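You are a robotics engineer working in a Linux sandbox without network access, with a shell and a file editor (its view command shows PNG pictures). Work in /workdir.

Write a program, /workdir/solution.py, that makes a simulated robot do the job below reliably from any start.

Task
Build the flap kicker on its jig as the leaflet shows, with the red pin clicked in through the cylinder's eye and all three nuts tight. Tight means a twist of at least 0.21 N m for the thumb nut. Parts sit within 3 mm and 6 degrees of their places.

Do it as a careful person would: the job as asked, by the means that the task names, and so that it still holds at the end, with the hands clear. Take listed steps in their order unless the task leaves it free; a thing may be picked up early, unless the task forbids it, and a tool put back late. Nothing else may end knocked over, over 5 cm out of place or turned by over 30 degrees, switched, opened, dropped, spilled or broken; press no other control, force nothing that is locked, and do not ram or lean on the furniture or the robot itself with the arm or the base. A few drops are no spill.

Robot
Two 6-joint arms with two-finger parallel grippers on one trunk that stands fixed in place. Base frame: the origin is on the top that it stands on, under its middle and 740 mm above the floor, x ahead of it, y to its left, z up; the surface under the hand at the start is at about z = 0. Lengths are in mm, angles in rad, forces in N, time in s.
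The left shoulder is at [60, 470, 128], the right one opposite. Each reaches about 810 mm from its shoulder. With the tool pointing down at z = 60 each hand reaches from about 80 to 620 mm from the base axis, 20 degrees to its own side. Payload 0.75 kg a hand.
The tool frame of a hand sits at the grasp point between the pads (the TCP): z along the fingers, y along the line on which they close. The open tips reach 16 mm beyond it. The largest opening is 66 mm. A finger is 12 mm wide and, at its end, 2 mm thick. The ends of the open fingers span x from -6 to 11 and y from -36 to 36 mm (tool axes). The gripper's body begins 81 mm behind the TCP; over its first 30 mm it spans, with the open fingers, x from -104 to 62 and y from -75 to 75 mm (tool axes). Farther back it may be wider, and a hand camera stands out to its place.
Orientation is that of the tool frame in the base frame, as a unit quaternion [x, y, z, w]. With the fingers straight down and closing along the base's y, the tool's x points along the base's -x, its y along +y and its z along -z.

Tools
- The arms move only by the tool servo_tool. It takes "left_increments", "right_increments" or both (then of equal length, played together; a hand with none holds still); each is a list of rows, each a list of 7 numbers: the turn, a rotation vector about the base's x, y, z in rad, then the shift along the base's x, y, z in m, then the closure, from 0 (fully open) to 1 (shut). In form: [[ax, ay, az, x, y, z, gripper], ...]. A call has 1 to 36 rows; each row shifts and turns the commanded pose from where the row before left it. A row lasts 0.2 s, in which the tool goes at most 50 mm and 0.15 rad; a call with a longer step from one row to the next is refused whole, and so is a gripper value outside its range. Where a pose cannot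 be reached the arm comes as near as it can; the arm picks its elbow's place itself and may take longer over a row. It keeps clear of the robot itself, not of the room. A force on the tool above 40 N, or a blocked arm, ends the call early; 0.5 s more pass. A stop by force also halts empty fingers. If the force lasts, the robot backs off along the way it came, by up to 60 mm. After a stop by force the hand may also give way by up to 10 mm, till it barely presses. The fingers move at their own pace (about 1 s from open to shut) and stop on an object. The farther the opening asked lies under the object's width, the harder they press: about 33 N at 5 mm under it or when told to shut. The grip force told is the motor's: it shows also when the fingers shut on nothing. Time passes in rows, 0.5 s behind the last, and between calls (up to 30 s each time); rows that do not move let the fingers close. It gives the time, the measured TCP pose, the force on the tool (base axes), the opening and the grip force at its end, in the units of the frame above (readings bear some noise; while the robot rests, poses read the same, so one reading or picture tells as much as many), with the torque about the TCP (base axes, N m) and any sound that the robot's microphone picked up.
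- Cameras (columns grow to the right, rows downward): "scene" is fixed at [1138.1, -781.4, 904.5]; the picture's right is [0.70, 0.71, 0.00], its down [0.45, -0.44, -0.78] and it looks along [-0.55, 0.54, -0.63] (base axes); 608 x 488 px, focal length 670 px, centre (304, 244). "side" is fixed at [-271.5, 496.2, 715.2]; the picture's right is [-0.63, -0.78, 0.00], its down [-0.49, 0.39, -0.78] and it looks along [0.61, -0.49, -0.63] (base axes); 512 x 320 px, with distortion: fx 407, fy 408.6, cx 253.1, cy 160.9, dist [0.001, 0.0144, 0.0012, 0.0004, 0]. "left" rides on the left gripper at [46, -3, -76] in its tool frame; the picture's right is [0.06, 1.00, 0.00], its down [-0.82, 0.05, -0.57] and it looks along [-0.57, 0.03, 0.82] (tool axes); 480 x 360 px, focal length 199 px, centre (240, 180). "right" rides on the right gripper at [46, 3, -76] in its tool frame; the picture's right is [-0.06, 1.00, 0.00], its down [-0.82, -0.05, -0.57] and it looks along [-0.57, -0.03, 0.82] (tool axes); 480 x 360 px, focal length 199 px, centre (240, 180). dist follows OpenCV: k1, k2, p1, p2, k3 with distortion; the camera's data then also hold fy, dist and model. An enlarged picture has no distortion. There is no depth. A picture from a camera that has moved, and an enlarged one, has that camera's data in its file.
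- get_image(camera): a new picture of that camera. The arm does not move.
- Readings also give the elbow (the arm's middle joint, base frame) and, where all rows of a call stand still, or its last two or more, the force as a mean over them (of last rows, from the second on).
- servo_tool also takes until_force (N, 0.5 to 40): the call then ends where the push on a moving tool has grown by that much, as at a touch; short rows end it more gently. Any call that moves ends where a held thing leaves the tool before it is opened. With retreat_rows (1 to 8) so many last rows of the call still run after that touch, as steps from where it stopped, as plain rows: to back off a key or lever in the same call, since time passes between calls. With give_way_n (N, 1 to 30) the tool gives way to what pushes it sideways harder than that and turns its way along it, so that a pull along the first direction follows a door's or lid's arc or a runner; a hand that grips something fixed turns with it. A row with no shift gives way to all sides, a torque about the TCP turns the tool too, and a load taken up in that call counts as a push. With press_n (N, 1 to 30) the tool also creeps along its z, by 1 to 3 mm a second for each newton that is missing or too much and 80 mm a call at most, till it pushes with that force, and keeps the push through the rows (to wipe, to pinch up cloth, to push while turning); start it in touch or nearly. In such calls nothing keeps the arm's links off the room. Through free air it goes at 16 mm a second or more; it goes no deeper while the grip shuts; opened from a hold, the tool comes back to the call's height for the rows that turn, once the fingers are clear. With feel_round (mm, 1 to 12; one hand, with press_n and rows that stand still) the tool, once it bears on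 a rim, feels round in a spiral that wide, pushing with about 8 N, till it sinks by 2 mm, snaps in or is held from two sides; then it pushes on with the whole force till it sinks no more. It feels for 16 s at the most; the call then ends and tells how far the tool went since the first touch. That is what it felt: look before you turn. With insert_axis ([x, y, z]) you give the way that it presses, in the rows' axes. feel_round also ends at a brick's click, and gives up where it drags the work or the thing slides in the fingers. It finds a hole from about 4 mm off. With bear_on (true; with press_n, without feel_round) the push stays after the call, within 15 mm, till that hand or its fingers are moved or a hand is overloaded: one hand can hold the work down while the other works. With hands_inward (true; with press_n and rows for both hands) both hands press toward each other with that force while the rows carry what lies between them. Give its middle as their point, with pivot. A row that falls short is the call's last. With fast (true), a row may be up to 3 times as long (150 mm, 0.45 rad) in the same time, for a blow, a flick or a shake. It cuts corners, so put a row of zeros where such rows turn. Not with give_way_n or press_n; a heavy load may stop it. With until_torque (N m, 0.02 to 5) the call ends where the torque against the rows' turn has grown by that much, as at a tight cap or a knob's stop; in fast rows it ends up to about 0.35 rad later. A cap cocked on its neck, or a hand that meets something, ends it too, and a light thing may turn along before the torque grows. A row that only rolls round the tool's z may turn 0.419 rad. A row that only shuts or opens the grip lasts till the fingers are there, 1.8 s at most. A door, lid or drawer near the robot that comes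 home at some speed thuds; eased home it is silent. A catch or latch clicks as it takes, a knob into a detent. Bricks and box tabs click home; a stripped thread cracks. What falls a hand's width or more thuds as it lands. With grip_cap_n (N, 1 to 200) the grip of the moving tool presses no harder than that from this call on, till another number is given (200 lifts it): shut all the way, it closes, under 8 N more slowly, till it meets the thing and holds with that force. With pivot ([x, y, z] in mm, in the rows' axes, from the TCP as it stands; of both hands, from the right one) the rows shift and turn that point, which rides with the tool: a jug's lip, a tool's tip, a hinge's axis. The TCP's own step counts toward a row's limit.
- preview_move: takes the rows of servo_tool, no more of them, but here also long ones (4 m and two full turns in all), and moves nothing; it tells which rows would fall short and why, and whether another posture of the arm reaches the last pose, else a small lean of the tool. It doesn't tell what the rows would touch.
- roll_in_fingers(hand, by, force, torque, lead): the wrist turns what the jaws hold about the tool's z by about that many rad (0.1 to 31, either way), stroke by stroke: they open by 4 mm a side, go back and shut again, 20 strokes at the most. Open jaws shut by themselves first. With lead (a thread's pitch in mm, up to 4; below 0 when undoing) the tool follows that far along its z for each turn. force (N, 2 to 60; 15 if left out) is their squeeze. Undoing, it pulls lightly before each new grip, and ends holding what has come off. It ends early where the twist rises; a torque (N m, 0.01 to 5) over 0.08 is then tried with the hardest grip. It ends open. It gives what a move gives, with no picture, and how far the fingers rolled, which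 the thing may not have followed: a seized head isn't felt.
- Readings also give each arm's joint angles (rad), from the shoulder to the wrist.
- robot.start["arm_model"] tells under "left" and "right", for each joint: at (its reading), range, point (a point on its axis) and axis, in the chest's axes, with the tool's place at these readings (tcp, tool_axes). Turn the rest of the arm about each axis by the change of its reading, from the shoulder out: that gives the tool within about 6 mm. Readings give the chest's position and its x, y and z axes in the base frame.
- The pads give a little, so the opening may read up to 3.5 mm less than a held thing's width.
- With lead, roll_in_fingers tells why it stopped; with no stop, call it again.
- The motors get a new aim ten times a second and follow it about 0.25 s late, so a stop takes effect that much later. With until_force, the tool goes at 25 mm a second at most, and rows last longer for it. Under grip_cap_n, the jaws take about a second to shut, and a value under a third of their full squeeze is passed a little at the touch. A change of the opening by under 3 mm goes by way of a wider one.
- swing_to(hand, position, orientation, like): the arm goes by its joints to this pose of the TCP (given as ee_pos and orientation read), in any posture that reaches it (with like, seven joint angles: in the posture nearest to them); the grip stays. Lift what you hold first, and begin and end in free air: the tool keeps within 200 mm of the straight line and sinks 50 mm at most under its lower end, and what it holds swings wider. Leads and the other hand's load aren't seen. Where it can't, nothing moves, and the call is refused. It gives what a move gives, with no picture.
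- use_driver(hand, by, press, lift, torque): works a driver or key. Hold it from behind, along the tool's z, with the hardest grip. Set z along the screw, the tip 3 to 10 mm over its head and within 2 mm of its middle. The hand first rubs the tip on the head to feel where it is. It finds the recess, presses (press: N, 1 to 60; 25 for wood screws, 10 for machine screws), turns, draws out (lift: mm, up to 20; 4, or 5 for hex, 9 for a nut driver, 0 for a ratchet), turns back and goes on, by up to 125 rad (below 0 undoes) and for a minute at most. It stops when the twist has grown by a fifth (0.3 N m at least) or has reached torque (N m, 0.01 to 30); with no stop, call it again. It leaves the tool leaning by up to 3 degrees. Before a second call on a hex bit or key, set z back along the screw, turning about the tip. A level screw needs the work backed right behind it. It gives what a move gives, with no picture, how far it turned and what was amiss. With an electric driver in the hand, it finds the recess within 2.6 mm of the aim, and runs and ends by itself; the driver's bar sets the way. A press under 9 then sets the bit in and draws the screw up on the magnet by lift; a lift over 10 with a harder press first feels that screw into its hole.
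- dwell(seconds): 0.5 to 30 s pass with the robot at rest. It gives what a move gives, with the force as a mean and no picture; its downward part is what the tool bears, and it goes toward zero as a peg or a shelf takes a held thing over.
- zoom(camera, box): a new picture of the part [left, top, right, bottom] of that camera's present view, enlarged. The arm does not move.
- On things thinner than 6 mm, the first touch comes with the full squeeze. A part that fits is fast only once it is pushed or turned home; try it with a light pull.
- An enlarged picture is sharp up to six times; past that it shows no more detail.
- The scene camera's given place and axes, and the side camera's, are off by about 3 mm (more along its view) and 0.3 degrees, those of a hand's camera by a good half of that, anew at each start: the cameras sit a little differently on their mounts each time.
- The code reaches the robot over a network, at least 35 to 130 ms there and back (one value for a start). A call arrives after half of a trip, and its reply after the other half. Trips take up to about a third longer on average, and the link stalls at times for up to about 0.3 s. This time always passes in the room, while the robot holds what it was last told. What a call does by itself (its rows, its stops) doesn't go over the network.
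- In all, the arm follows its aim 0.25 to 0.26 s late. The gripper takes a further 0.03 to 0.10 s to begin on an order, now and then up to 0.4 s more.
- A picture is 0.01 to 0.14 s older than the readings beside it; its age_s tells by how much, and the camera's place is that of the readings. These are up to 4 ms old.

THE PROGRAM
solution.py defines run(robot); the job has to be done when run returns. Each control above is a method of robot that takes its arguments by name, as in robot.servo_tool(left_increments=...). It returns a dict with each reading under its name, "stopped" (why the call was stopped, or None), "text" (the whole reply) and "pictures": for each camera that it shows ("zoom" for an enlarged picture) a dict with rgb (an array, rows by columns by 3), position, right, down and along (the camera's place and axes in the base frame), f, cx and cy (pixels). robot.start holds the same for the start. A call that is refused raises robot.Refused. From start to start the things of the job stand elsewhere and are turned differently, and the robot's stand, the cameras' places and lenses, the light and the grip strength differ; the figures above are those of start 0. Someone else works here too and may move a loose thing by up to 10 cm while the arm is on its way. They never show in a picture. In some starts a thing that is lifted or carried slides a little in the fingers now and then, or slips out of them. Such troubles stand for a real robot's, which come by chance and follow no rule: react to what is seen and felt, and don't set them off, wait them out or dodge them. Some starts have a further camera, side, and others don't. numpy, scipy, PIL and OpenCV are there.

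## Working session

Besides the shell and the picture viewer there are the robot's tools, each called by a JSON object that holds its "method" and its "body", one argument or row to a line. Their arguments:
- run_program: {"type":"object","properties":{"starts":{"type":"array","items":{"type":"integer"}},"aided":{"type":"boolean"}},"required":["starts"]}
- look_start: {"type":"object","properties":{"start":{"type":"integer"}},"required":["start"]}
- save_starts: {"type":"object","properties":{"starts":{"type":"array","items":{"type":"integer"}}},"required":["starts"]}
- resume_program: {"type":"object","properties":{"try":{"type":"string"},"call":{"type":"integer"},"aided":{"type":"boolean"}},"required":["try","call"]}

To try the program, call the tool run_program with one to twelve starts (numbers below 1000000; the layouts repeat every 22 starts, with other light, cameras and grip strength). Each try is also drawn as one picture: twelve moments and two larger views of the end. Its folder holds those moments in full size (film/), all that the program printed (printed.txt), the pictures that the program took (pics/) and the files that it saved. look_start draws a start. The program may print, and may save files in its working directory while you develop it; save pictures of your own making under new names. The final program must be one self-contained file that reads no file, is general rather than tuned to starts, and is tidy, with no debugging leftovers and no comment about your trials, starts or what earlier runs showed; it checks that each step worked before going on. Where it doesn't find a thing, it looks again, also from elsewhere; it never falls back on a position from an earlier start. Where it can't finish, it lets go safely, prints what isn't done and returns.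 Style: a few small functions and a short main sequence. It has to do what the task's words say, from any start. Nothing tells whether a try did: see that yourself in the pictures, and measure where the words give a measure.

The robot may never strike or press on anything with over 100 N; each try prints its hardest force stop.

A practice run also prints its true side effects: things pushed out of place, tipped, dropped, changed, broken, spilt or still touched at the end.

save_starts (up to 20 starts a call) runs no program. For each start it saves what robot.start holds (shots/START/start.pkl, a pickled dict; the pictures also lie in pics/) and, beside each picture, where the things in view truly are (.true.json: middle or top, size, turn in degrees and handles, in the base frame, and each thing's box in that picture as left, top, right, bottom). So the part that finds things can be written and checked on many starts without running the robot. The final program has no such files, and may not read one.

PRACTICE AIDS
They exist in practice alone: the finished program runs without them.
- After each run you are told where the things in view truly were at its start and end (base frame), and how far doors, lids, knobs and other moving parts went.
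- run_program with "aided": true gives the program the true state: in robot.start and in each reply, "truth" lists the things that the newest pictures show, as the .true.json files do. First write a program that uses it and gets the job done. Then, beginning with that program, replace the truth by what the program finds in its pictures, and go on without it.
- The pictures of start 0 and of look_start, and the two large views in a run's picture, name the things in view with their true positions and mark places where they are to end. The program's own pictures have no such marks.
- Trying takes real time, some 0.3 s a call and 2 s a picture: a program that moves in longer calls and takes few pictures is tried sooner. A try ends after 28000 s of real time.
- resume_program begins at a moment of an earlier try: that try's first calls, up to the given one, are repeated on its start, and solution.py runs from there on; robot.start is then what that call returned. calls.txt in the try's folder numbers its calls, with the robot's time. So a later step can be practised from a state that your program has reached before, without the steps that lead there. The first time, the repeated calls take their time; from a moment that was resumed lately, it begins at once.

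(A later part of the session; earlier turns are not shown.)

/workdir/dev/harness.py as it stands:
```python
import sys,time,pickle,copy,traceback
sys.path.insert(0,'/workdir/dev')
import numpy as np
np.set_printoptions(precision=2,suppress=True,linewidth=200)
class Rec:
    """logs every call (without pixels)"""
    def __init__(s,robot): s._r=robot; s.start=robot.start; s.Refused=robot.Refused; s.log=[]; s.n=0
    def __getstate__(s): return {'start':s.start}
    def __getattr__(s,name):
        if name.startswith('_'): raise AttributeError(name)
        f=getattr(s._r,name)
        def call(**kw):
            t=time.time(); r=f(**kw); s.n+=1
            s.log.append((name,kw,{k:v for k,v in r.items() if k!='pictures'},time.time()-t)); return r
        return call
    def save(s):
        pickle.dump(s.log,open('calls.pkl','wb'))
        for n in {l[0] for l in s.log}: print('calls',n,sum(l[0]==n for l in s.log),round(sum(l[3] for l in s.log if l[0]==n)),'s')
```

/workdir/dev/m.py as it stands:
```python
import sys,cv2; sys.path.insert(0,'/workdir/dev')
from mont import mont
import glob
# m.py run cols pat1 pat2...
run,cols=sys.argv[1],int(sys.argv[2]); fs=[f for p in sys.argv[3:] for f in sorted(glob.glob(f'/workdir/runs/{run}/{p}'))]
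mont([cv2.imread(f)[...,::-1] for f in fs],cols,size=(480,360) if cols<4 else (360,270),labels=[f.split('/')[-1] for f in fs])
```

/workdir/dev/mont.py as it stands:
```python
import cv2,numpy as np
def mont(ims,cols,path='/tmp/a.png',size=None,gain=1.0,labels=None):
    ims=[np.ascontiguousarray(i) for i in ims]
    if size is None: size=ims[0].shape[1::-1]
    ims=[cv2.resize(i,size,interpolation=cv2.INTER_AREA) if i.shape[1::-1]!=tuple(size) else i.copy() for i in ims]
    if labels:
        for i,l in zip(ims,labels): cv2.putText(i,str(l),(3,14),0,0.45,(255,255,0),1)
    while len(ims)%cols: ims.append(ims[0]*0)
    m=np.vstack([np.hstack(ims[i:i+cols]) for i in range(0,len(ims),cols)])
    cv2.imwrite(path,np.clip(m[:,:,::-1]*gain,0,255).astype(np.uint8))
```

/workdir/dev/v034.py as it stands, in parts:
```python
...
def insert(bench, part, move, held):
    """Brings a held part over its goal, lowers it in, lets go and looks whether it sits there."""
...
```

```bash
cd /workdir; cat src/65_parts.py src/30_arm.py
```

```text
# ---------------------------------------------------------------- the parts

Grip = namedtuple("Grip", "tool width opening cost")  # tool is the hand's pose in the part's frame
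STYLES = [(PAD, 14, 0), (PAD + (0, 0, 2.5), 8, 6)]  # pad, spare opening and cost: deep and wide, or shallow and narrow


def grips_on(middle, width, across=(0,), rolls=(0,), cost=0.0):
    """The fingers close on the point middle, along the part's y axis once that is turned by across and rolled."""
    return [Grip(shift(*middle) @ turn(Z, heading * DEGREE) @ turn(X, roll * DEGREE) @ turn(Y, pitch * DEGREE)
                 @ DOWN @ shift(*-pad), width, min(FULL_OPENING, width + spare), cost + extra)
            for pad, spare, extra in STYLES for heading in across for roll in rolls for pitch in range(-180, 180, 5)]


def round_grips(diameter, height, length):
    """Grips on a round part: across it at this height, or from end to end."""
    return grips_on((0, 0, height), diameter) + grips_on((0, 0, length / 2), length, rolls=(90,), cost=12)[::6]


class Kind:
    """A kind of part: how it is recognised, how it may be gripped, and how it may rest.

    A rest is given by the direction in the part that points down; the first is the one it comes in.
    Stages are the rests in which a hand may set it down, the most useful first.
    Its twin is the pose, turned over, in which it looks much the same; if it flips, it is the same.
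    A lathed part is the same all round its z axis.
    """

    def __init__(self, name, shape, least_score, grips, rests, stages=(), twin=shift(), lathed=False, flips=False):
        self.name, self.shape, self.least_score, self.twin, self.lathed = name, shape, least_score, twin, lathed
        self.skin = np.vstack([skin(solid, 8) for solid in shape.solids])
        self.middle = shape.spots.mean(0)
        self.radius = norm(self.skin - self.middle, axis=1).max()
        self.rests = [self.resting(down) for down in rests]
        self.stages = [self.resting(down) for down in dict.fromkeys((rests[0], *stages, *rests))]
        self.symmetries = turn(Z, np.arange(0, 360, 15 if lathed else 360) * DEGREE)
        if flips:
            self.symmetries = np.r_[self.symmetries, self.symmetries @ self.twin]
        self.grips = [grip for grip in grips
                      if not shape.contains(carry(grip.tool, hand_points(grip.opening)), 2).any()]

    def resting(self, down):
        T = to_pose([*Rotation.align_vectors([(0, 0, -1)], [down])[0].as_rotvec(), 0, 0, 0])
        return shift(*-carry(T, self.middle)[:2], -self.bottom(T)) @ T

    def bottom(self, T):
        return carry(T, self.skin)[:, Z].min()

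    def apart(self, a, b):
        """How far two poses of such a part are from being the same."""
        points = self.skin[::len(self.skin) // 20]
        return norm(carry(a @ self.symmetries, points) - carry(b, points), axis=-1).max(1).min()

    def yaws(self, rest):
        """The turns, in degrees, that can be told apart in this rest."""
        return [0] if self.lathed and abs(rest[Z, Z]) > 0.9 else range(0, 360, int(np.clip(320 / self.radius, 2, 12)))


def turned_over(axis, height):
    return shift(z=height) @ turn(axis, np.pi)


UPRIGHT, LYING, LEANING, UPSIDE_DOWN = (0, 0, -1), (1, 0, 0), (0.66, 0, -0.75), (0, 0, 1)
PLATE = Kind("top plate", plate_shape(), 1.0, grips_on((0, 0, 4.5), 57, (90, 270)), [UPRIGHT])
CYLINDER = Kind("cylinder", cylinder_shape(), 0.85, grips_on((96, 0, 14), 26, (0, 180), (-70, -15, -8, 0, 8, 15, 70)),
                [UPRIGHT, (0, 1, 0), (0, -1, 0)], [(0, 0.5, -0.87), (0, -0.5, -0.87)], turned_over(X, 28))
BUSH = Kind("bush", bush_shape(), 0.95, round_grips(34, 22, 40),
            [UPRIGHT, LYING, LEANING], twin=turned_over(X, 40), lathed=True, flips=True)
FINGER = Kind("flap finger", finger_shape(), 1.0,
              grips_on((0, -24, 13), 7.7, (90, 270)) + grips_on((0, 0, 15), 43.4, (90, 270), cost=1)
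              + grips_on((14.5, 0, 15), 17.5, (0, 180), cost=2) + grips_on((-14.5, 0, 15), 17.5, (0, 180), cost=2),
              [UPRIGHT, (0, 1, 0), (0.9, -0.43, 0), (-1, -0.04, 0), UPSIDE_DOWN], twin=turned_over(Y, 25))
PIN = Kind("pin", pin_shape(), 0.75, grips_on((0, 0, 10), 18) + grips_on((0, 0, -20), 8, cost=12),
           [(1, 0, -0.13)], lathed=True)
ROLLER = Kind("roller", tube_shape(18, 6.5, 25, "dark"), 1.0, round_grips(36, 13, 25),
              [UPRIGHT, LYING], twin=turned_over(X, 25), lathed=True, flips=True)
NUT = Kind("nut", nut_shape(), 1.0, round_grips(29.4, 10.5, 17),
           [UPRIGHT, LYING, UPSIDE_DOWN, LEANING], twin=turned_over(X, 17), lathed=True)
SLEEVE = Kind("sleeve", tube_shape(9.5, 4.5, 26, "grey"), 0.97, round_grips(19, 14, 26),
              [UPRIGHT, LYING], twin=turned_over(X, 26), lathed=True, flips=True)
FINGER_PLACE = (DOWELS[0] + DOWELS[1]) / 2 @ turn(Z, np.arctan2(*(DOWELS[1] - DOWELS[0])[[Y, X], 3]))


class Part:
    """One part and where it is.

    It first touches at entry above its goal, slides down to its goal, and is fastened from there down to its home.
    """

    def __init__(self, kind, place, height, entry, travel=0):
        self.kind, self.entry, self.travel = kind, entry, travel
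        self.home, self.goal = place @ shift(z=height), place @ shift(z=height + travel)
        self.pose, self.fitted, self.fastened = None, False, not travel
        self.last_seen, self.false_leads = None, []

    @property
    def done(self):
        return self.fitted and self.fastened


def leaflet_steps():
    """The parts in the leaflet's order."""
    return [Part(BUSH, BIG_HOLE, 23, 7),
            *(Part(SLEEVE, stud, LOWER_TOP, STUD_TOP - LOWER_TOP) for stud in STUDS[:2]),
            Part(ROLLER, STUDS[2], LOWER_TOP, STUD_TOP - LOWER_TOP),
            Part(FINGER, FINGER_PLACE, LOWER_TOP, 15.7),
            Part(CYLINDER, RAM_AXIS, 29, 15),
            Part(PLATE, shift(), UPPER_TOP - 8, STUD_TOP - UPPER_TOP + 8),
            Part(PIN, PIN_HOLE, UPPER_TOP, 26, travel=20),
            *(Part(NUT, stud, UPPER_TOP, 7.7, travel=7.5) for stud in STUDS)]


# ---------------------------------------------------------------- arms

SHOULDER, UPPER_ARM, FOREARM, WRIST = (60, 470, 127.9), (59.55, 0, 300), 300, 199.7
LOWEST = np.array([-2.4, -1.2, 0.65, -1.9, 0.3, -2.95])
HIGHEST = np.array([2.4, 1.18, 2.75, 1.9, 2.12, 2.95])
FRICTION = np.array([4, 12, 5, 1.5, 1.2, 5]) / 1000  # how far each joint trails its motor's aim
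FULL_OPENING = 66
DOWN = turn(Y, np.pi)
PAD = np.array([3, 0, 11])  # the middle of the fingertips' pads, in the tool's frame


def links(q, side):
    """The frames of the elbow, the wrist and the tool at these joint angles."""
    q = np.moveaxis(q, -1, 0)
    shoulder = shift(*np.multiply(SHOULDER, (1, side, 1))) @ turn(Z, -side * q[0]) @ turn(Y, q[1])
    elbow = shoulder @ shift(*UPPER_ARM) @ turn(Y, q[2])
    wrist = elbow @ shift(z=FOREARM) @ turn(Z, -side * q[3]) @ turn(Y, q[4])
    return elbow, wrist, wrist @ shift(z=WRIST) @ turn(Z, -side * q[5])


def joints_for(T, side):
    """The joint angles for tool poses. Out of reach, the elbow is stretched past its limit."""
    x, y, z = np.moveaxis(T[..., :3, 3] - WRIST * T[..., :3, 2] - np.multiply(SHOULDER, (1, side, 1)), -1, 0)
    upper, crook = norm(UPPER_ARM), np.arctan2(UPPER_ARM[X], UPPER_ARM[Z])
    bend = np.arccos(np.clip((x * x + y * y + z * z - upper ** 2 - FOREARM ** 2) / (2 * upper * FOREARM), -1, 0.98))
    waist = np.arctan2(y, x)
    rise = np.arctan2(np.hypot(x, y), z) - np.arctan2(FOREARM * np.sin(bend), upper + FOREARM * np.cos(bend))
    M = turn(Y, -rise - bend) @ turn(Z, -waist) @ T
    return np.stack([-side * waist, rise - crook, bend + crook, -side * np.arctan2(M[..., 1, 2], M[..., 0, 2]),
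                     np.arccos(np.clip(M[..., 2, 2], -1, 1)), -side * np.arctan2(M[..., 2, 1], -M[..., 2, 0])], -1)


def finger_corners(opening, side):
    """The lower and the upper solid of one gripper finger, in the tool's frame."""
    tip = at_height(rectangle(-1.65, 8.4, 0.3, 1.6), 16.4)
    middle = at_height(rectangle(-18, 18, 4.6, 21), -28)
    root = at_height(rectangle(-28, 26, 6, 36), -48)
    top = at_height(rectangle(-28, 26, 6, 40), -80)
    place = lambda *rings: (np.vstack(rings) + (0, opening / 2, 0)) * (1, side, 1)
    return place(tip, middle), place(middle, root, top)


def gripper_shape(opening):
    """The fingers, with the edges that the hand's own camera sees against the table."""
    shape = Shape(1.5)
    for side in (1, -1):
        for solid in finger_corners(opening, side):
            shape.hull(solid)
        a, b, c, d, e = (np.array([(8.37, 0.3, 16.39), (-1.65, 0.3, 16.39), (-17.75, 4.69, -30),
                                   (8.37, 1.62, 16.39), (16.6, 19.85, -25)]) + (0, opening / 2, 0)) * (1, side, 1)
        for line in ((a, b), (b, c), (d, e)):
            shape.line(*line)
    return shape


def sag(q):
    """How far ahead of each joint its motor has to aim to bear the arm's weight."""
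    elbow, wrist, tool = (T[X, 3] for T in links(q * (0, 1, 1, 1, 1, 1), 1))
    hand, forearm = tool - wrist, wrist - elbow + 0.3 * (tool - wrist)
    return -np.array([0, 53 * (elbow - SHOULDER[X]) + 32 * forearm, 34 * forearm, 0, 40 * hand, 0]) / 1e6


class Arm:
    """One arm: what it has learned about its own errors, where it is, and how it moves.

    A motor's aim is the wanted angle, plus the sag, a learned bias, and the friction in the joint's heading.
    """

    def __init__(self, robot, name):
        self.robot, self.name, self.side = robot, name, 1 if name == "left" else -1
        self.base, self.offsets, self.bias = shift(-250), np.zeros(6), np.zeros(6)
        self.sounds, self.shunned = "", []
        self.read(robot.start)
        self.mount = self.first_mount = inv(self.tool()) @ self.base @ camera_place(robot.start["pictures"][name])
        self.closure, self.parked, self.took = 0.0, False, None
        self.aim, self.heading, self.wanted = self.slack(self.q), np.zeros(6), self.q
        self.reset(self.q)

    def read(self, reply):
        tool = links(np.delete(reply[self.name + "_joint angles"], 2), self.side)[-1]
        tool[:3, 3] = reply[self.name + "_ee_pos"]
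        self.q, self.opening = joints_for(tool, self.side), reply[self.name + "_gripper_width"]
        self.reply = reply
        self.sounds += reply.get("heard", "")

    def tool(self, q=None):
        return self.base @ links((self.q if q is None else q) + self.offsets, self.side)[-1]

    def joints(self, tool):
        return joints_for(inv(self.base) @ tool, self.side) - self.offsets

    def slack(self, q):
        """The aim at which the motors just bear the arm's weight in this posture."""
        return q + sag(q) + self.bias

    def reset(self, q):
        """In free air: sets the motors' aim outright, so that it is known again."""
        tool = links(q + sag(q), self.side)[-1]
        attitude = Rotation.from_matrix(tool[:3, :3]).as_quat()
        with suppress(self.robot.Refused):
            self.read(self.robot.swing_to(hand=self.name, position=tool[:3, 3].tolist(),
                                          orientation=attitude.tolist(), like=np.insert(q, 2, 0).tolist()))
            self.aim, self.heading, self.wanted = q + sag(q), np.zeros(6), self.q

    def send(self, aims, **options):
        """Leads the motors' aim through these joint angles."""
        self.parked = False
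        for first in range(0, len(aims), 36):
            poses = links(np.vstack([self.aim, aims[first:first + 36]]), self.side)[-1]
            rows = [np.r_[to_vector(b @ inv(a))[:3], (b - a)[:3, 3] / 1000, self.closure].tolist()
                    for a, b in zip(poses, poses[1:])]
            try:
                reply = self.robot.servo_tool(**{self.name + "_increments": rows}, **options)
            except self.robot.Refused as refusal:
                raise Trouble(f"a move of the {self.name} arm was refused: {refusal}")
            self.read(reply)
            self.aim = aims[first:first + 36][-1]
            if reply["stopped"] or "out of reach" in reply["text"]:
                self.aim, self.heading, self.wanted = self.slack(self.q), np.zeros(6), self.q
                raise Trouble(f"the {self.name} arm was stopped: {reply['stopped'] or 'out of reach'}")

    def follow(self, path, learn=0.0, **options):
        """Passes through joint angles, and takes this share of the miss at the end into the bias."""
        aims, last = [], self.q
        for q in path:
            moved = abs(q - last) > 0.0018
            self.heading, last = np.where(moved, np.sign(q - last), self.heading), np.where(moved, q, last)
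            aims.append(self.slack(q) + self.heading * FRICTION)
        self.wanted = path[-1]
        self.send(aims, **options)
        self.bias = np.clip(self.bias + learn * (self.wanted - self.q), -0.03, 0.03)

    def go(self, *vias):
        """Moves along straight lines in joint space, easing in and out."""
        knots = np.vstack([self.q, *vias])
        dense = np.vstack([np.linspace(a, b, 20) for a, b in zip(knots, knots[1:])])
        tools = self.tool(dense)
        effort = np.maximum(norm(np.diff(tools[:, :3, 3], axis=0), axis=1) / 34,
                            norm(np.diff(tools[:, :3, :3], axis=0), axis=(1, 2)) / 0.16)
        done = np.r_[0, np.cumsum(effort + 1e-9)]
        pace = np.ones(int(done[-1]) + 4)
        pace[:2], pace[-2:] = (0.3, 0.7), (0.5, 0.2)
        self.follow(np.stack([np.interp(np.cumsum(pace) / pace.sum() * done[-1], done, q) for q in dense.T], 1), 0.4)

    def glide(self, tool, step=3, learn=0.0, **options):
        """Moves along a straight line to a pose close by, so many mm in each row."""
        start = self.tool(self.wanted)
        way = to_vector(inv(start) @ tool)
        rows = int(max(norm(way[3:]) / step, norm(way[:3]) / 0.04)) + 1
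        self.follow([self.joints(start @ to_pose(way * (k + 1) / rows)) for k in range(rows)], learn, **options)

    def approach(self, tools):
        """In free air: passes through poses on one line, and learns from each how far it trails."""
        for k, tool in enumerate(tools):
            self.glide(tool, 3 if k else 8, learn=max(0.4, 0.75 - 0.2 * k))

    def wiggle(self):
        """Circles with the wrist, whose joints have the least friction."""
        angles = np.arange(18)[:, None] * np.pi / 3
        waves = np.cos(angles * (0, 0, 0, 1, 1, 0.6) + (0, 0, 0, 0, np.pi / 2, 0)) * (0, 0, 0, 1, 1, 1.2)
        self.send([*(self.aim + np.linspace(0.007, 0.018, 18)[:, None] * waves), self.aim])

    def miss(self, tool):
        """How far the fingertips are from where this pose has them."""
        return carry(self.tool(), PAD) - carry(tool, PAD)

    def rise(self, height):
        self.go(np.clip(self.joints(shift(z=height) @ self.tool()), LOWEST - 0.1, HIGHEST + 0.05))

    def grip(self, opening, move=True):
        """Sets the fingers' opening, now or along with the next move."""
        self.closure = float(np.clip(1 - opening / FULL_OPENING, 0, 1))
        if move:
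            self.send([self.aim] * 3)
```

```bash
cd /workdir; python dev/m.py 034_start20 3 'pics/443_zoom.png' 'pics/45[12]_zoom.png' 'pics/47[01]_zoom.png' 'pics/479_zoom.png' 'pics/480_zoom.png' 'pics/49[67]_zoom.png' 'pics/50[89]_zoom.png' 'pics/525_zoom.png'; cp /tmp/a.png /tmp/a1.png; ls runs/034_start20/film; cat runs/034_start20/pics/451_zoom.json; grep -n "def plate_shape" -A25 src/20_shapes.py; cat dev/whole.py dev/res.sh
```

```text
00_0s.png
01_60s.png
02_151s.png
03_242s.png
04_373s.png
05_573s.png
06_896s.png
07_1110s.png
08_1372s.png
09_1690s.png
10_2189s.png
11_2577s.png
{"position": [289.3, -230.1, 186.7], "right": [0.2937, -0.9557, 0.0187], "down": [-0.8309, -0.2456, 0.4992], "along": [-0.4725, -0.1621, -0.8663], "f": 449.7, "cx": 249.1, "cy": 337.4, "age_s": 0.033}45:def plate_shape():
46-    shape = Shape(4)
47-    add_plate(shape, 0)
48-    for stud in STUDS:
49-        shape.rim(4.5, 8, stud)
50-    return shape
51-
52-
53-def tube_shape(radius, bore, height, colour):
54-    shape = Shape()
55-    shape.barrel(radius, 0, height)
56-    for z in (0.2, height - 0.2):
57-        shape.rim(0.97 * radius, z)
58-        shape.rim(bore + 0.35, z)
59-    for z in (0, height):
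60-        shape.paint(colour, circle((radius + bore) / 2), z)
61-    for z in (0.25 * height, 0.75 * height):
62-        shape.paint(colour, circle(radius), z)
63-    return shape
64-
65-
66-def bush_shape():
67-    shape = Shape()
68-    shape.barrel(17, 7, 33)
69-    shape.barrel(10, 1.6, 38.4)
70-    shape.prism(circle(8.6), 0, 40)
import sys; sys.path.insert(0,'/workdir/dev')
from spy import *
def run(robot):
    robot=install(robot)
    try: main.run(robot)
    except Exception: print(traceback.format_exc()[-500:])
    finish()
#!/bin/bash
# res.sh run k to : solution.py resumes at checkpoint k
cd /workdir; dev/build.sh; sed "s/RUN/$1/; s/ckK/ck$2/; s/FROM/$2/; s/TO/$3/" dev/resume.py > solution.py; grep "CHECKPOINT $2\$" runs/$1/log.txt
```

View /tmp/a.png

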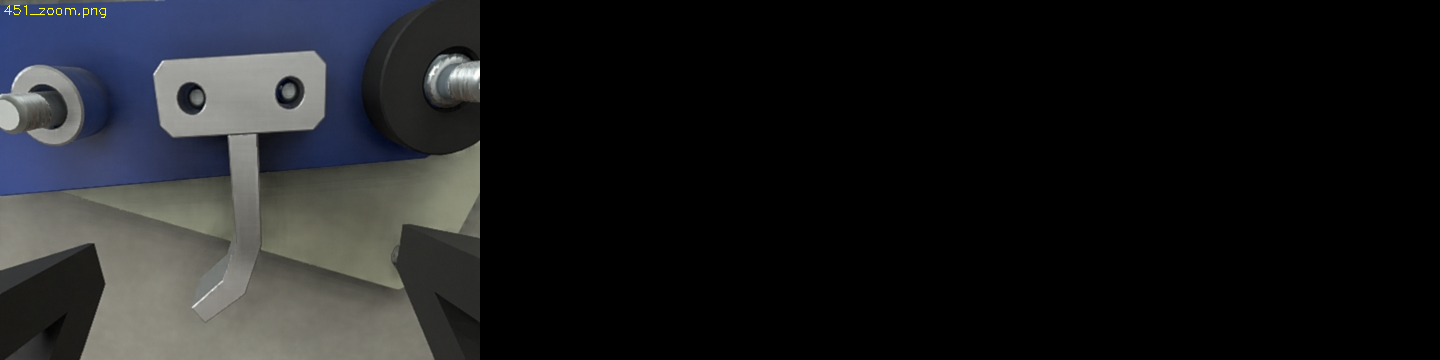

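```bash
cd /workdir; cat > dev/pc.py <<'E'
import sys,glob,cv2; sys.path.insert(0,'/workdir/dev')
from mont import mont
# pc.py run cols call... : pictures of zoom calls
run,cols=sys.argv[1],int(sys.argv[2])
calls=[l.split() for l in open(f'/workdir/runs/{run}/calls.txt')]
z=[int(c[0]) for c in calls if c[3]=='zoom']
fs=sorted(glob.glob(f'/workdir/runs/{run}/pics/*_zoom.png'),key=lambda f:int(f.split('/')[-1].split('_')[0]))
assert len(z)==len(fs),(len(z),len(fs))
m=dict(zip(z,fs)); want=[]
for a in sys.argv[3:]:
    lo,hi=(a.split('-')*2)[:2]; want+=[k for k in z if int(lo)<=k<=int(hi)]
mont([cv2.imread(m[k])[...,::-1] for k in want],cols,size=(480,360) if cols<4 else (360,270),labels=[f'call {k} '+m[k].split('/')[-1] for k in want])
E
python dev/pc.py 034_start20 3 443-525
```

```text
(no output)
```

View /tmp/a.png

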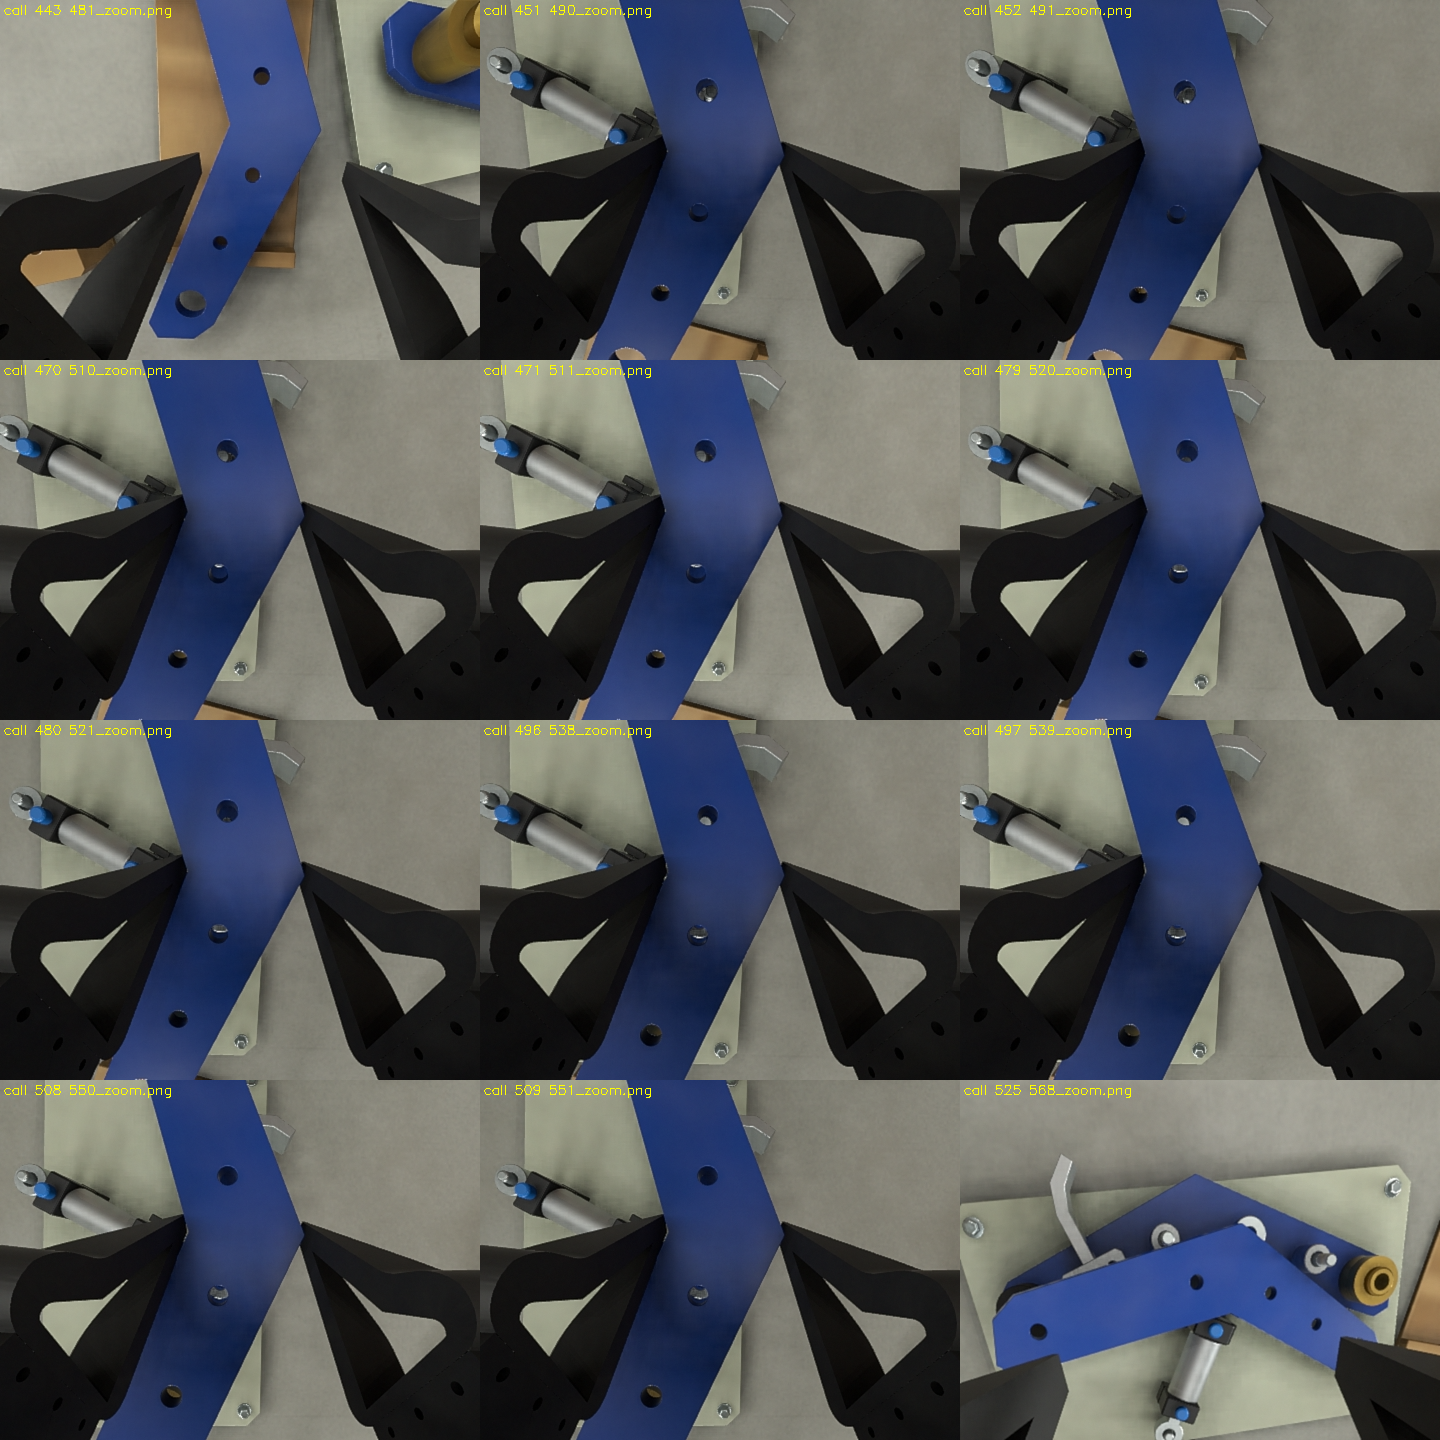

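```bash
cd /workdir; awk '$2>420 && $2<1020' runs/034_start42/calls.txt | awk '{printf "%s:%d:%s ", $1,$2,substr($4,1,2)} END{print ""}'; cat dev/spy.py dev/resume.py
```

```text
250:420:zo 251:423:se 252:424:sw 253:429:se 254:429:zo 255:430:zo 256:431:zo 257:435:se 258:436:sw 259:439:se 260:439:zo 261:444:zo 262:447:se 263:448:sw 264:451:se 265:451:zo 266:460:se 267:460:zo 268:469:se 269:470:sw 270:473:se 271:473:zo 272:481:se 273:481:zo 274:487:se 275:488:sw 276:490:se 277:490:zo 278:498:se 279:498:sw 280:501:se 281:501:zo 282:505:se 283:506:sw 284:509:se 285:509:zo 286:517:se 287:517:sw 288:520:se 289:520:zo 290:525:se 291:526:sw 292:530:se 293:530:zo 294:532:se 295:534:se 296:535:se 297:536:se 298:539:se 299:541:se 300:542:se 301:543:sw 302:548:se 303:548:zo 304:553:zo 305:559:se 306:559:zo 307:561:zo 308:561:zo 309:566:se 310:566:zo 311:571:zo 312:576:se 313:576:zo 314:577:zo 315:578:zo 316:583:se 317:584:sw 318:587:se 319:587:zo 320:592:zo 321:596:se 322:597:sw 323:601:se 324:601:zo 325:603:zo 326:603:zo 327:606:se 328:606:zo 329:611:zo 330:614:se 331:614:zo 332:615:zo 333:615:zo 334:618:se 335:619:sw 336:622:se 337:622:zo 338:628:zo 339:628:zo 340:631:se 341:632:sw 342:635:se 343:635:zo 344:643:se 345:644:sw 346:647:se 347:647:zo 348:653:se 349:654:sw 350:658:se 351:658:zo 352:667:se 353:668:sw 354:672:se 355:672:zo 356:681:se 357:682:sw 358:685:se 359:685:zo 360:692:se 361:693:sw 362:696:se 363:696:zo 364:699:se 365:700:sw 366:703:se 367:703:zo 368:711:se 369:711:sw 370:714:se 371:714:zo 372:717:se 373:719:se 374:719:sw 375:723:se 376:723:sw 377:727:se 378:727:zo 379:732:zo 380:735:se 381:735:zo 382:736:zo 383:736:zo 384:740:se 385:740:zo 386:745:zo 387:748:se 388:748:zo 389:750:zo 390:750:zo 391:754:se 392:755:sw 393:758:se 394:758:zo 395:763:zo 396:766:se 397:767:sw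 398:771:se 399:771:zo 400:773:zo 401:773:zo 402:776:se 403:776:zo 404:781:zo 405:785:se 406:785:sw 407:788:se 408:788:zo 409:793:zo 410:794:zo 411:797:se 412:798:sw 413:801:se 414:801:zo 415:809:se 416:810:sw 417:813:se 418:813:zo 419:818:se 420:819:sw 421:823:se 422:823:zo 423:832:se 424:833:sw 425:837:se 426:837:zo 427:846:se 428:846:sw 429:849:se 430:849:zo 431:856:se 432:857:sw 433:859:se 434:859:zo 435:865:se 436:866:sw 437:869:se 438:869:zo 439:876:se 440:877:sw 441:880:se 442:880:zo 443:884:se 444:885:sw 445:889:se 446:889:zo 447:891:se 448:893:se 449:894:se 450:895:se 451:897:se 452:900:se 453:900:zo 454:900:zo 455:902:se 456:903:se 457:904:se 458:905:se 459:907:se 460:908:se 461:909:se 462:910:se 463:912:se 464:914:se 465:915:se 466:916:zo 467:920:se 468:921:sw 469:924:se 470:924:zo 471:926:se 472:927:se 473:928:se 474:930:se 475:931:se 476:938:se 477:938:zo 478:938:zo 479:939:se 480:940:se 481:941:se 482:942:se 483:943:se 484:944:se 485:945:se 486:946:se 487:951:se 488:952:se 489:953:se 490:955:se 491:956:se 492:956:zo 493:961:se 494:962:sw 495:966:se 496:966:zo 497:968:se 498:969:se 499:970:se 500:971:se 501:972:se 502:973:se 503:974:se 504:975:se 505:976:se 506:977:se 507:978:se 508:979:se 509:980:se 510:981:se 511:983:se 512:985:se 513:985:zo 514:989:se 515:989:sw 516:994:se 517:994:zo 518:995:se 519:997:se 520:998:se 521:1000:se 522:1001:se 523:1005:se 524:1005:zo 525:1005:zo 526:1006:se 527:1007:se 528:1008:se 529:1010:se 530:1011:se 531:1012:se 532:1016:se 533:1017:se 534:1018:se 
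"""dev instrumentation: detailed log into log.txt, overlays into v/, checkpoints into ck/"""
import sys,os; sys.path.insert(0,'/workdir/dev')
from harness import *
import main
from main import *
S=type('S',(),{})()
def L(*a): print(f'[{S.robot.n} t{S.t:.0f}]',*a,file=S.f,flush=True)
def vec(T): v=to_vector(T); return f'rot {(v[:3]/DEGREE).round(2)} xyz {v[3:].round(2)}'
def overlay(p,shape,T,blockers):
    im=np.clip(p.rgb,0,255).astype(np.uint8).copy()
    e=shape.seen_from(carry(inv(T),p.place[:3,3])); P=carry(T,e[:,:3]); P=P[p.shows(P,blockers)]
    for u in p.project(P)[0]: cv2.circle(im,(int((u[0]-.5)*16),int((u[1]-.5)*16)),9,(255,255,0),-1,cv2.LINE_AA,4)
    return im
def wrap(obj,name,after=None,before=None):
    f=getattr(obj,name)
    def g(*a,**k):
        if before: before(*a,**k)
        r=f(*a,**k)
        if after: after(r,*a,**k)
        return r
    setattr(obj,name,g)
def install(robot,base=0):
    robot=Rec(robot); robot.n=base; S.robot=robot; S.t=0; S.f=open('log.txt','w'); S.pics=[]; S.looks=[]
    def a_look(r,p,shape,T,spread,about,others,*a,**k):
        who=sys._getframe(2).f_code.co_name; arm=p.arm; S.k=getattr(S,'k',0)+1
        L(who,f'found {r[1]:.2f}',vec(inv(about)@r[0]@inv(T)@about))
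        cv2.imwrite(f'v{robot.n:04d}_{who}{"2" if S.looks and S.looks[-1]["n"]==robot.n else ""}.jpg',overlay(p,shape,r[0],[(p.gripper,p.tool),*others])[...,::-1],[1,92])
        keep(p,who,T=T,out=r,about=about,spread=spread)
    def keep(p,who,**k):
        arm=p.arm; S.looks.append(dict(n=robot.n,who=who,rgb=np.clip(p.rgb,0,255).round().astype(np.uint8),q=p.q,arm=arm.name,opening=arm.opening,f=p.f,centre=p.centre,place=p.place,tool=p.tool,part=getattr(S,'part',None),**k))
    wrap(main,'refine',a_look)
    wrap(main,'find_around',lambda r,*a:L('FIND',None if r[1] is None else (round(float(r[0]),2),r[1][:3,3].round(),r[1][2,:3].round(2))))
    def a_snap(p,*a):
        if sys._getframe(2).f_code.co_name=='find_around':
            keep(p,'find'); cv2.imwrite(f'v{robot.n:04d}_find.jpg',np.clip(p.rgb,0,255).astype(np.uint8)[...,::-1])
    wrap(main,'snap',a_snap)
    def a_search(r,view,shape,*a):
        if sys._getframe(2).f_code.co_name in('find_around','<listcomp>') and r[0]>0.7: L('  guess %.2f'%r[0],r[1][:3,3].round(),r[1][2,:3].round(1))
    wrap(main,'guesses_in',lambda r,*a:L('  guesses',[round(float(s),2) for s,T in r]))
    wrap(main,'see_seated',lambda r,b,a,p:L('SEATED',p.fitted,None if p.pose is None else round((p.pose-p.home)[2,3],1)))
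    wrap(main,'twist',lambda r,arm,*a,**k:sys._getframe(2).f_code.co_name=='tighten_nut' and L('  TW',arm.reply[arm.name+'_ft_torque'][2],arm.opening))
    def a_read(r,arm,reply):
        S.t=reply['t']
        extra={k:v for k,v in reply.items() if not k.startswith(('left_','right_','chest','pictures','text','truth','arm_model')) and k!='t' and v is not None and 'joints allow' not in k}
        if extra: L('reply',extra)
    wrap(Arm,'read',a_read)
    def a_glide(r,arm,tool,*a,**k): L(' ',sys._getframe(2).f_code.co_name,'glide miss',arm.miss(tool).round(1),'z',round(arm.tool()[2,3],1),'F',np.round(arm.reply[arm.name+'_contact_force']))
    wrap(Arm,'glide',a_glide)
    wrap(Arm,'wiggle',lambda r,arm: L('  WIGGLE',arm.miss(arm.tool(arm.wanted)).round(1)))
    wrap(Arm,'grip',lambda r,arm,o,move=True: move and L('  grip',o,'->',arm.opening,arm.reply[arm.name+'_grasp_force']))
    def tilt(T): return round(np.arccos(np.clip(-T[2,2],-1,1))/DEGREE)
    wrap(main,'choose_move',lambda m,b,p: L('MOVE',p.kind.name,m.arm.name,'w',m.grip.width,'tilt',tilt(m.pose@m.grip.tool),tilt(m.place@m.grip.tool),m.pose[:3,3].round(),m.place[:3,3].round(),m.final))
    def b_fit(bench,part):
        S.part=bench.parts.index(part); checkpoint(bench,S.part)
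    wrap(main,'do_step',before=b_fit)
    ti=Trouble.__init__
    def init(s,*a): ti(s,*a); L('TROUBLE',*a)
    Trouble.__init__=init
    return robot
def checkpoint(bench,k):
    rs=[a.robot for a in bench.arms]
    for a in bench.arms: a.robot=None; a.reply={k:v for k,v in a.reply.items() if k!='pictures'}
    pickle.dump(dict(arms=bench.arms,scenery=bench.scenery,parts=[(p.pose,p.fitted,p.fastened) for p in bench.parts],n=S.robot.n,start={'pictures':{h:{k:v for k,v in d.items() if k!='rgb'} for h,d in S.robot.start['pictures'].items()}}),open(f'ck{k}.pkl','wb'))
    for a,r in zip(bench.arms,rs): a.robot=r
    L('CHECKPOINT',k)
def restore(robot,path):
    d=pickle.load(open(path,'rb')); b=Bench.__new__(Bench); b.arms,b.scenery,b.parts=d['arms'],d['scenery'],leaflet_steps()
    for p,(T,f,*r) in zip(b.parts,d['parts']): p.pose,p.fitted,p.fastened=T,f,p.fastened or (r or [f])[0]
    b.scenery=[(REST if len(sh.solids)==3 and not len(sh.edges) else sh,T) for sh,T in b.scenery]
    if robot is not None:
        robot.n=d['n']; robot.start=dict(robot.start,**d['start'])
    for a in b.arms: a.robot=robot; a.took=None; a.shunned=[]; a.sounds=getattr(a,'sounds','')
    return b
def finish():
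    pickle.dump(S.robot.log,open('calls.pkl','wb')); pickle.dump(S.looks,open('looks.pkl','wb')); print('calls',S.robot.n,'t',S.t)
import sys; sys.path.insert(0,'/workdir/dev')
from spy import *
def run(robot):
    robot=install(robot)
    try:
        bench=restore(robot,'/workdir/runs/RUN/ckK.pkl')
        for part in bench.parts[FROM:TO]: main.do_step(bench,part)
    except Exception: print(traceback.format_exc()[-400:])
    finish()
```

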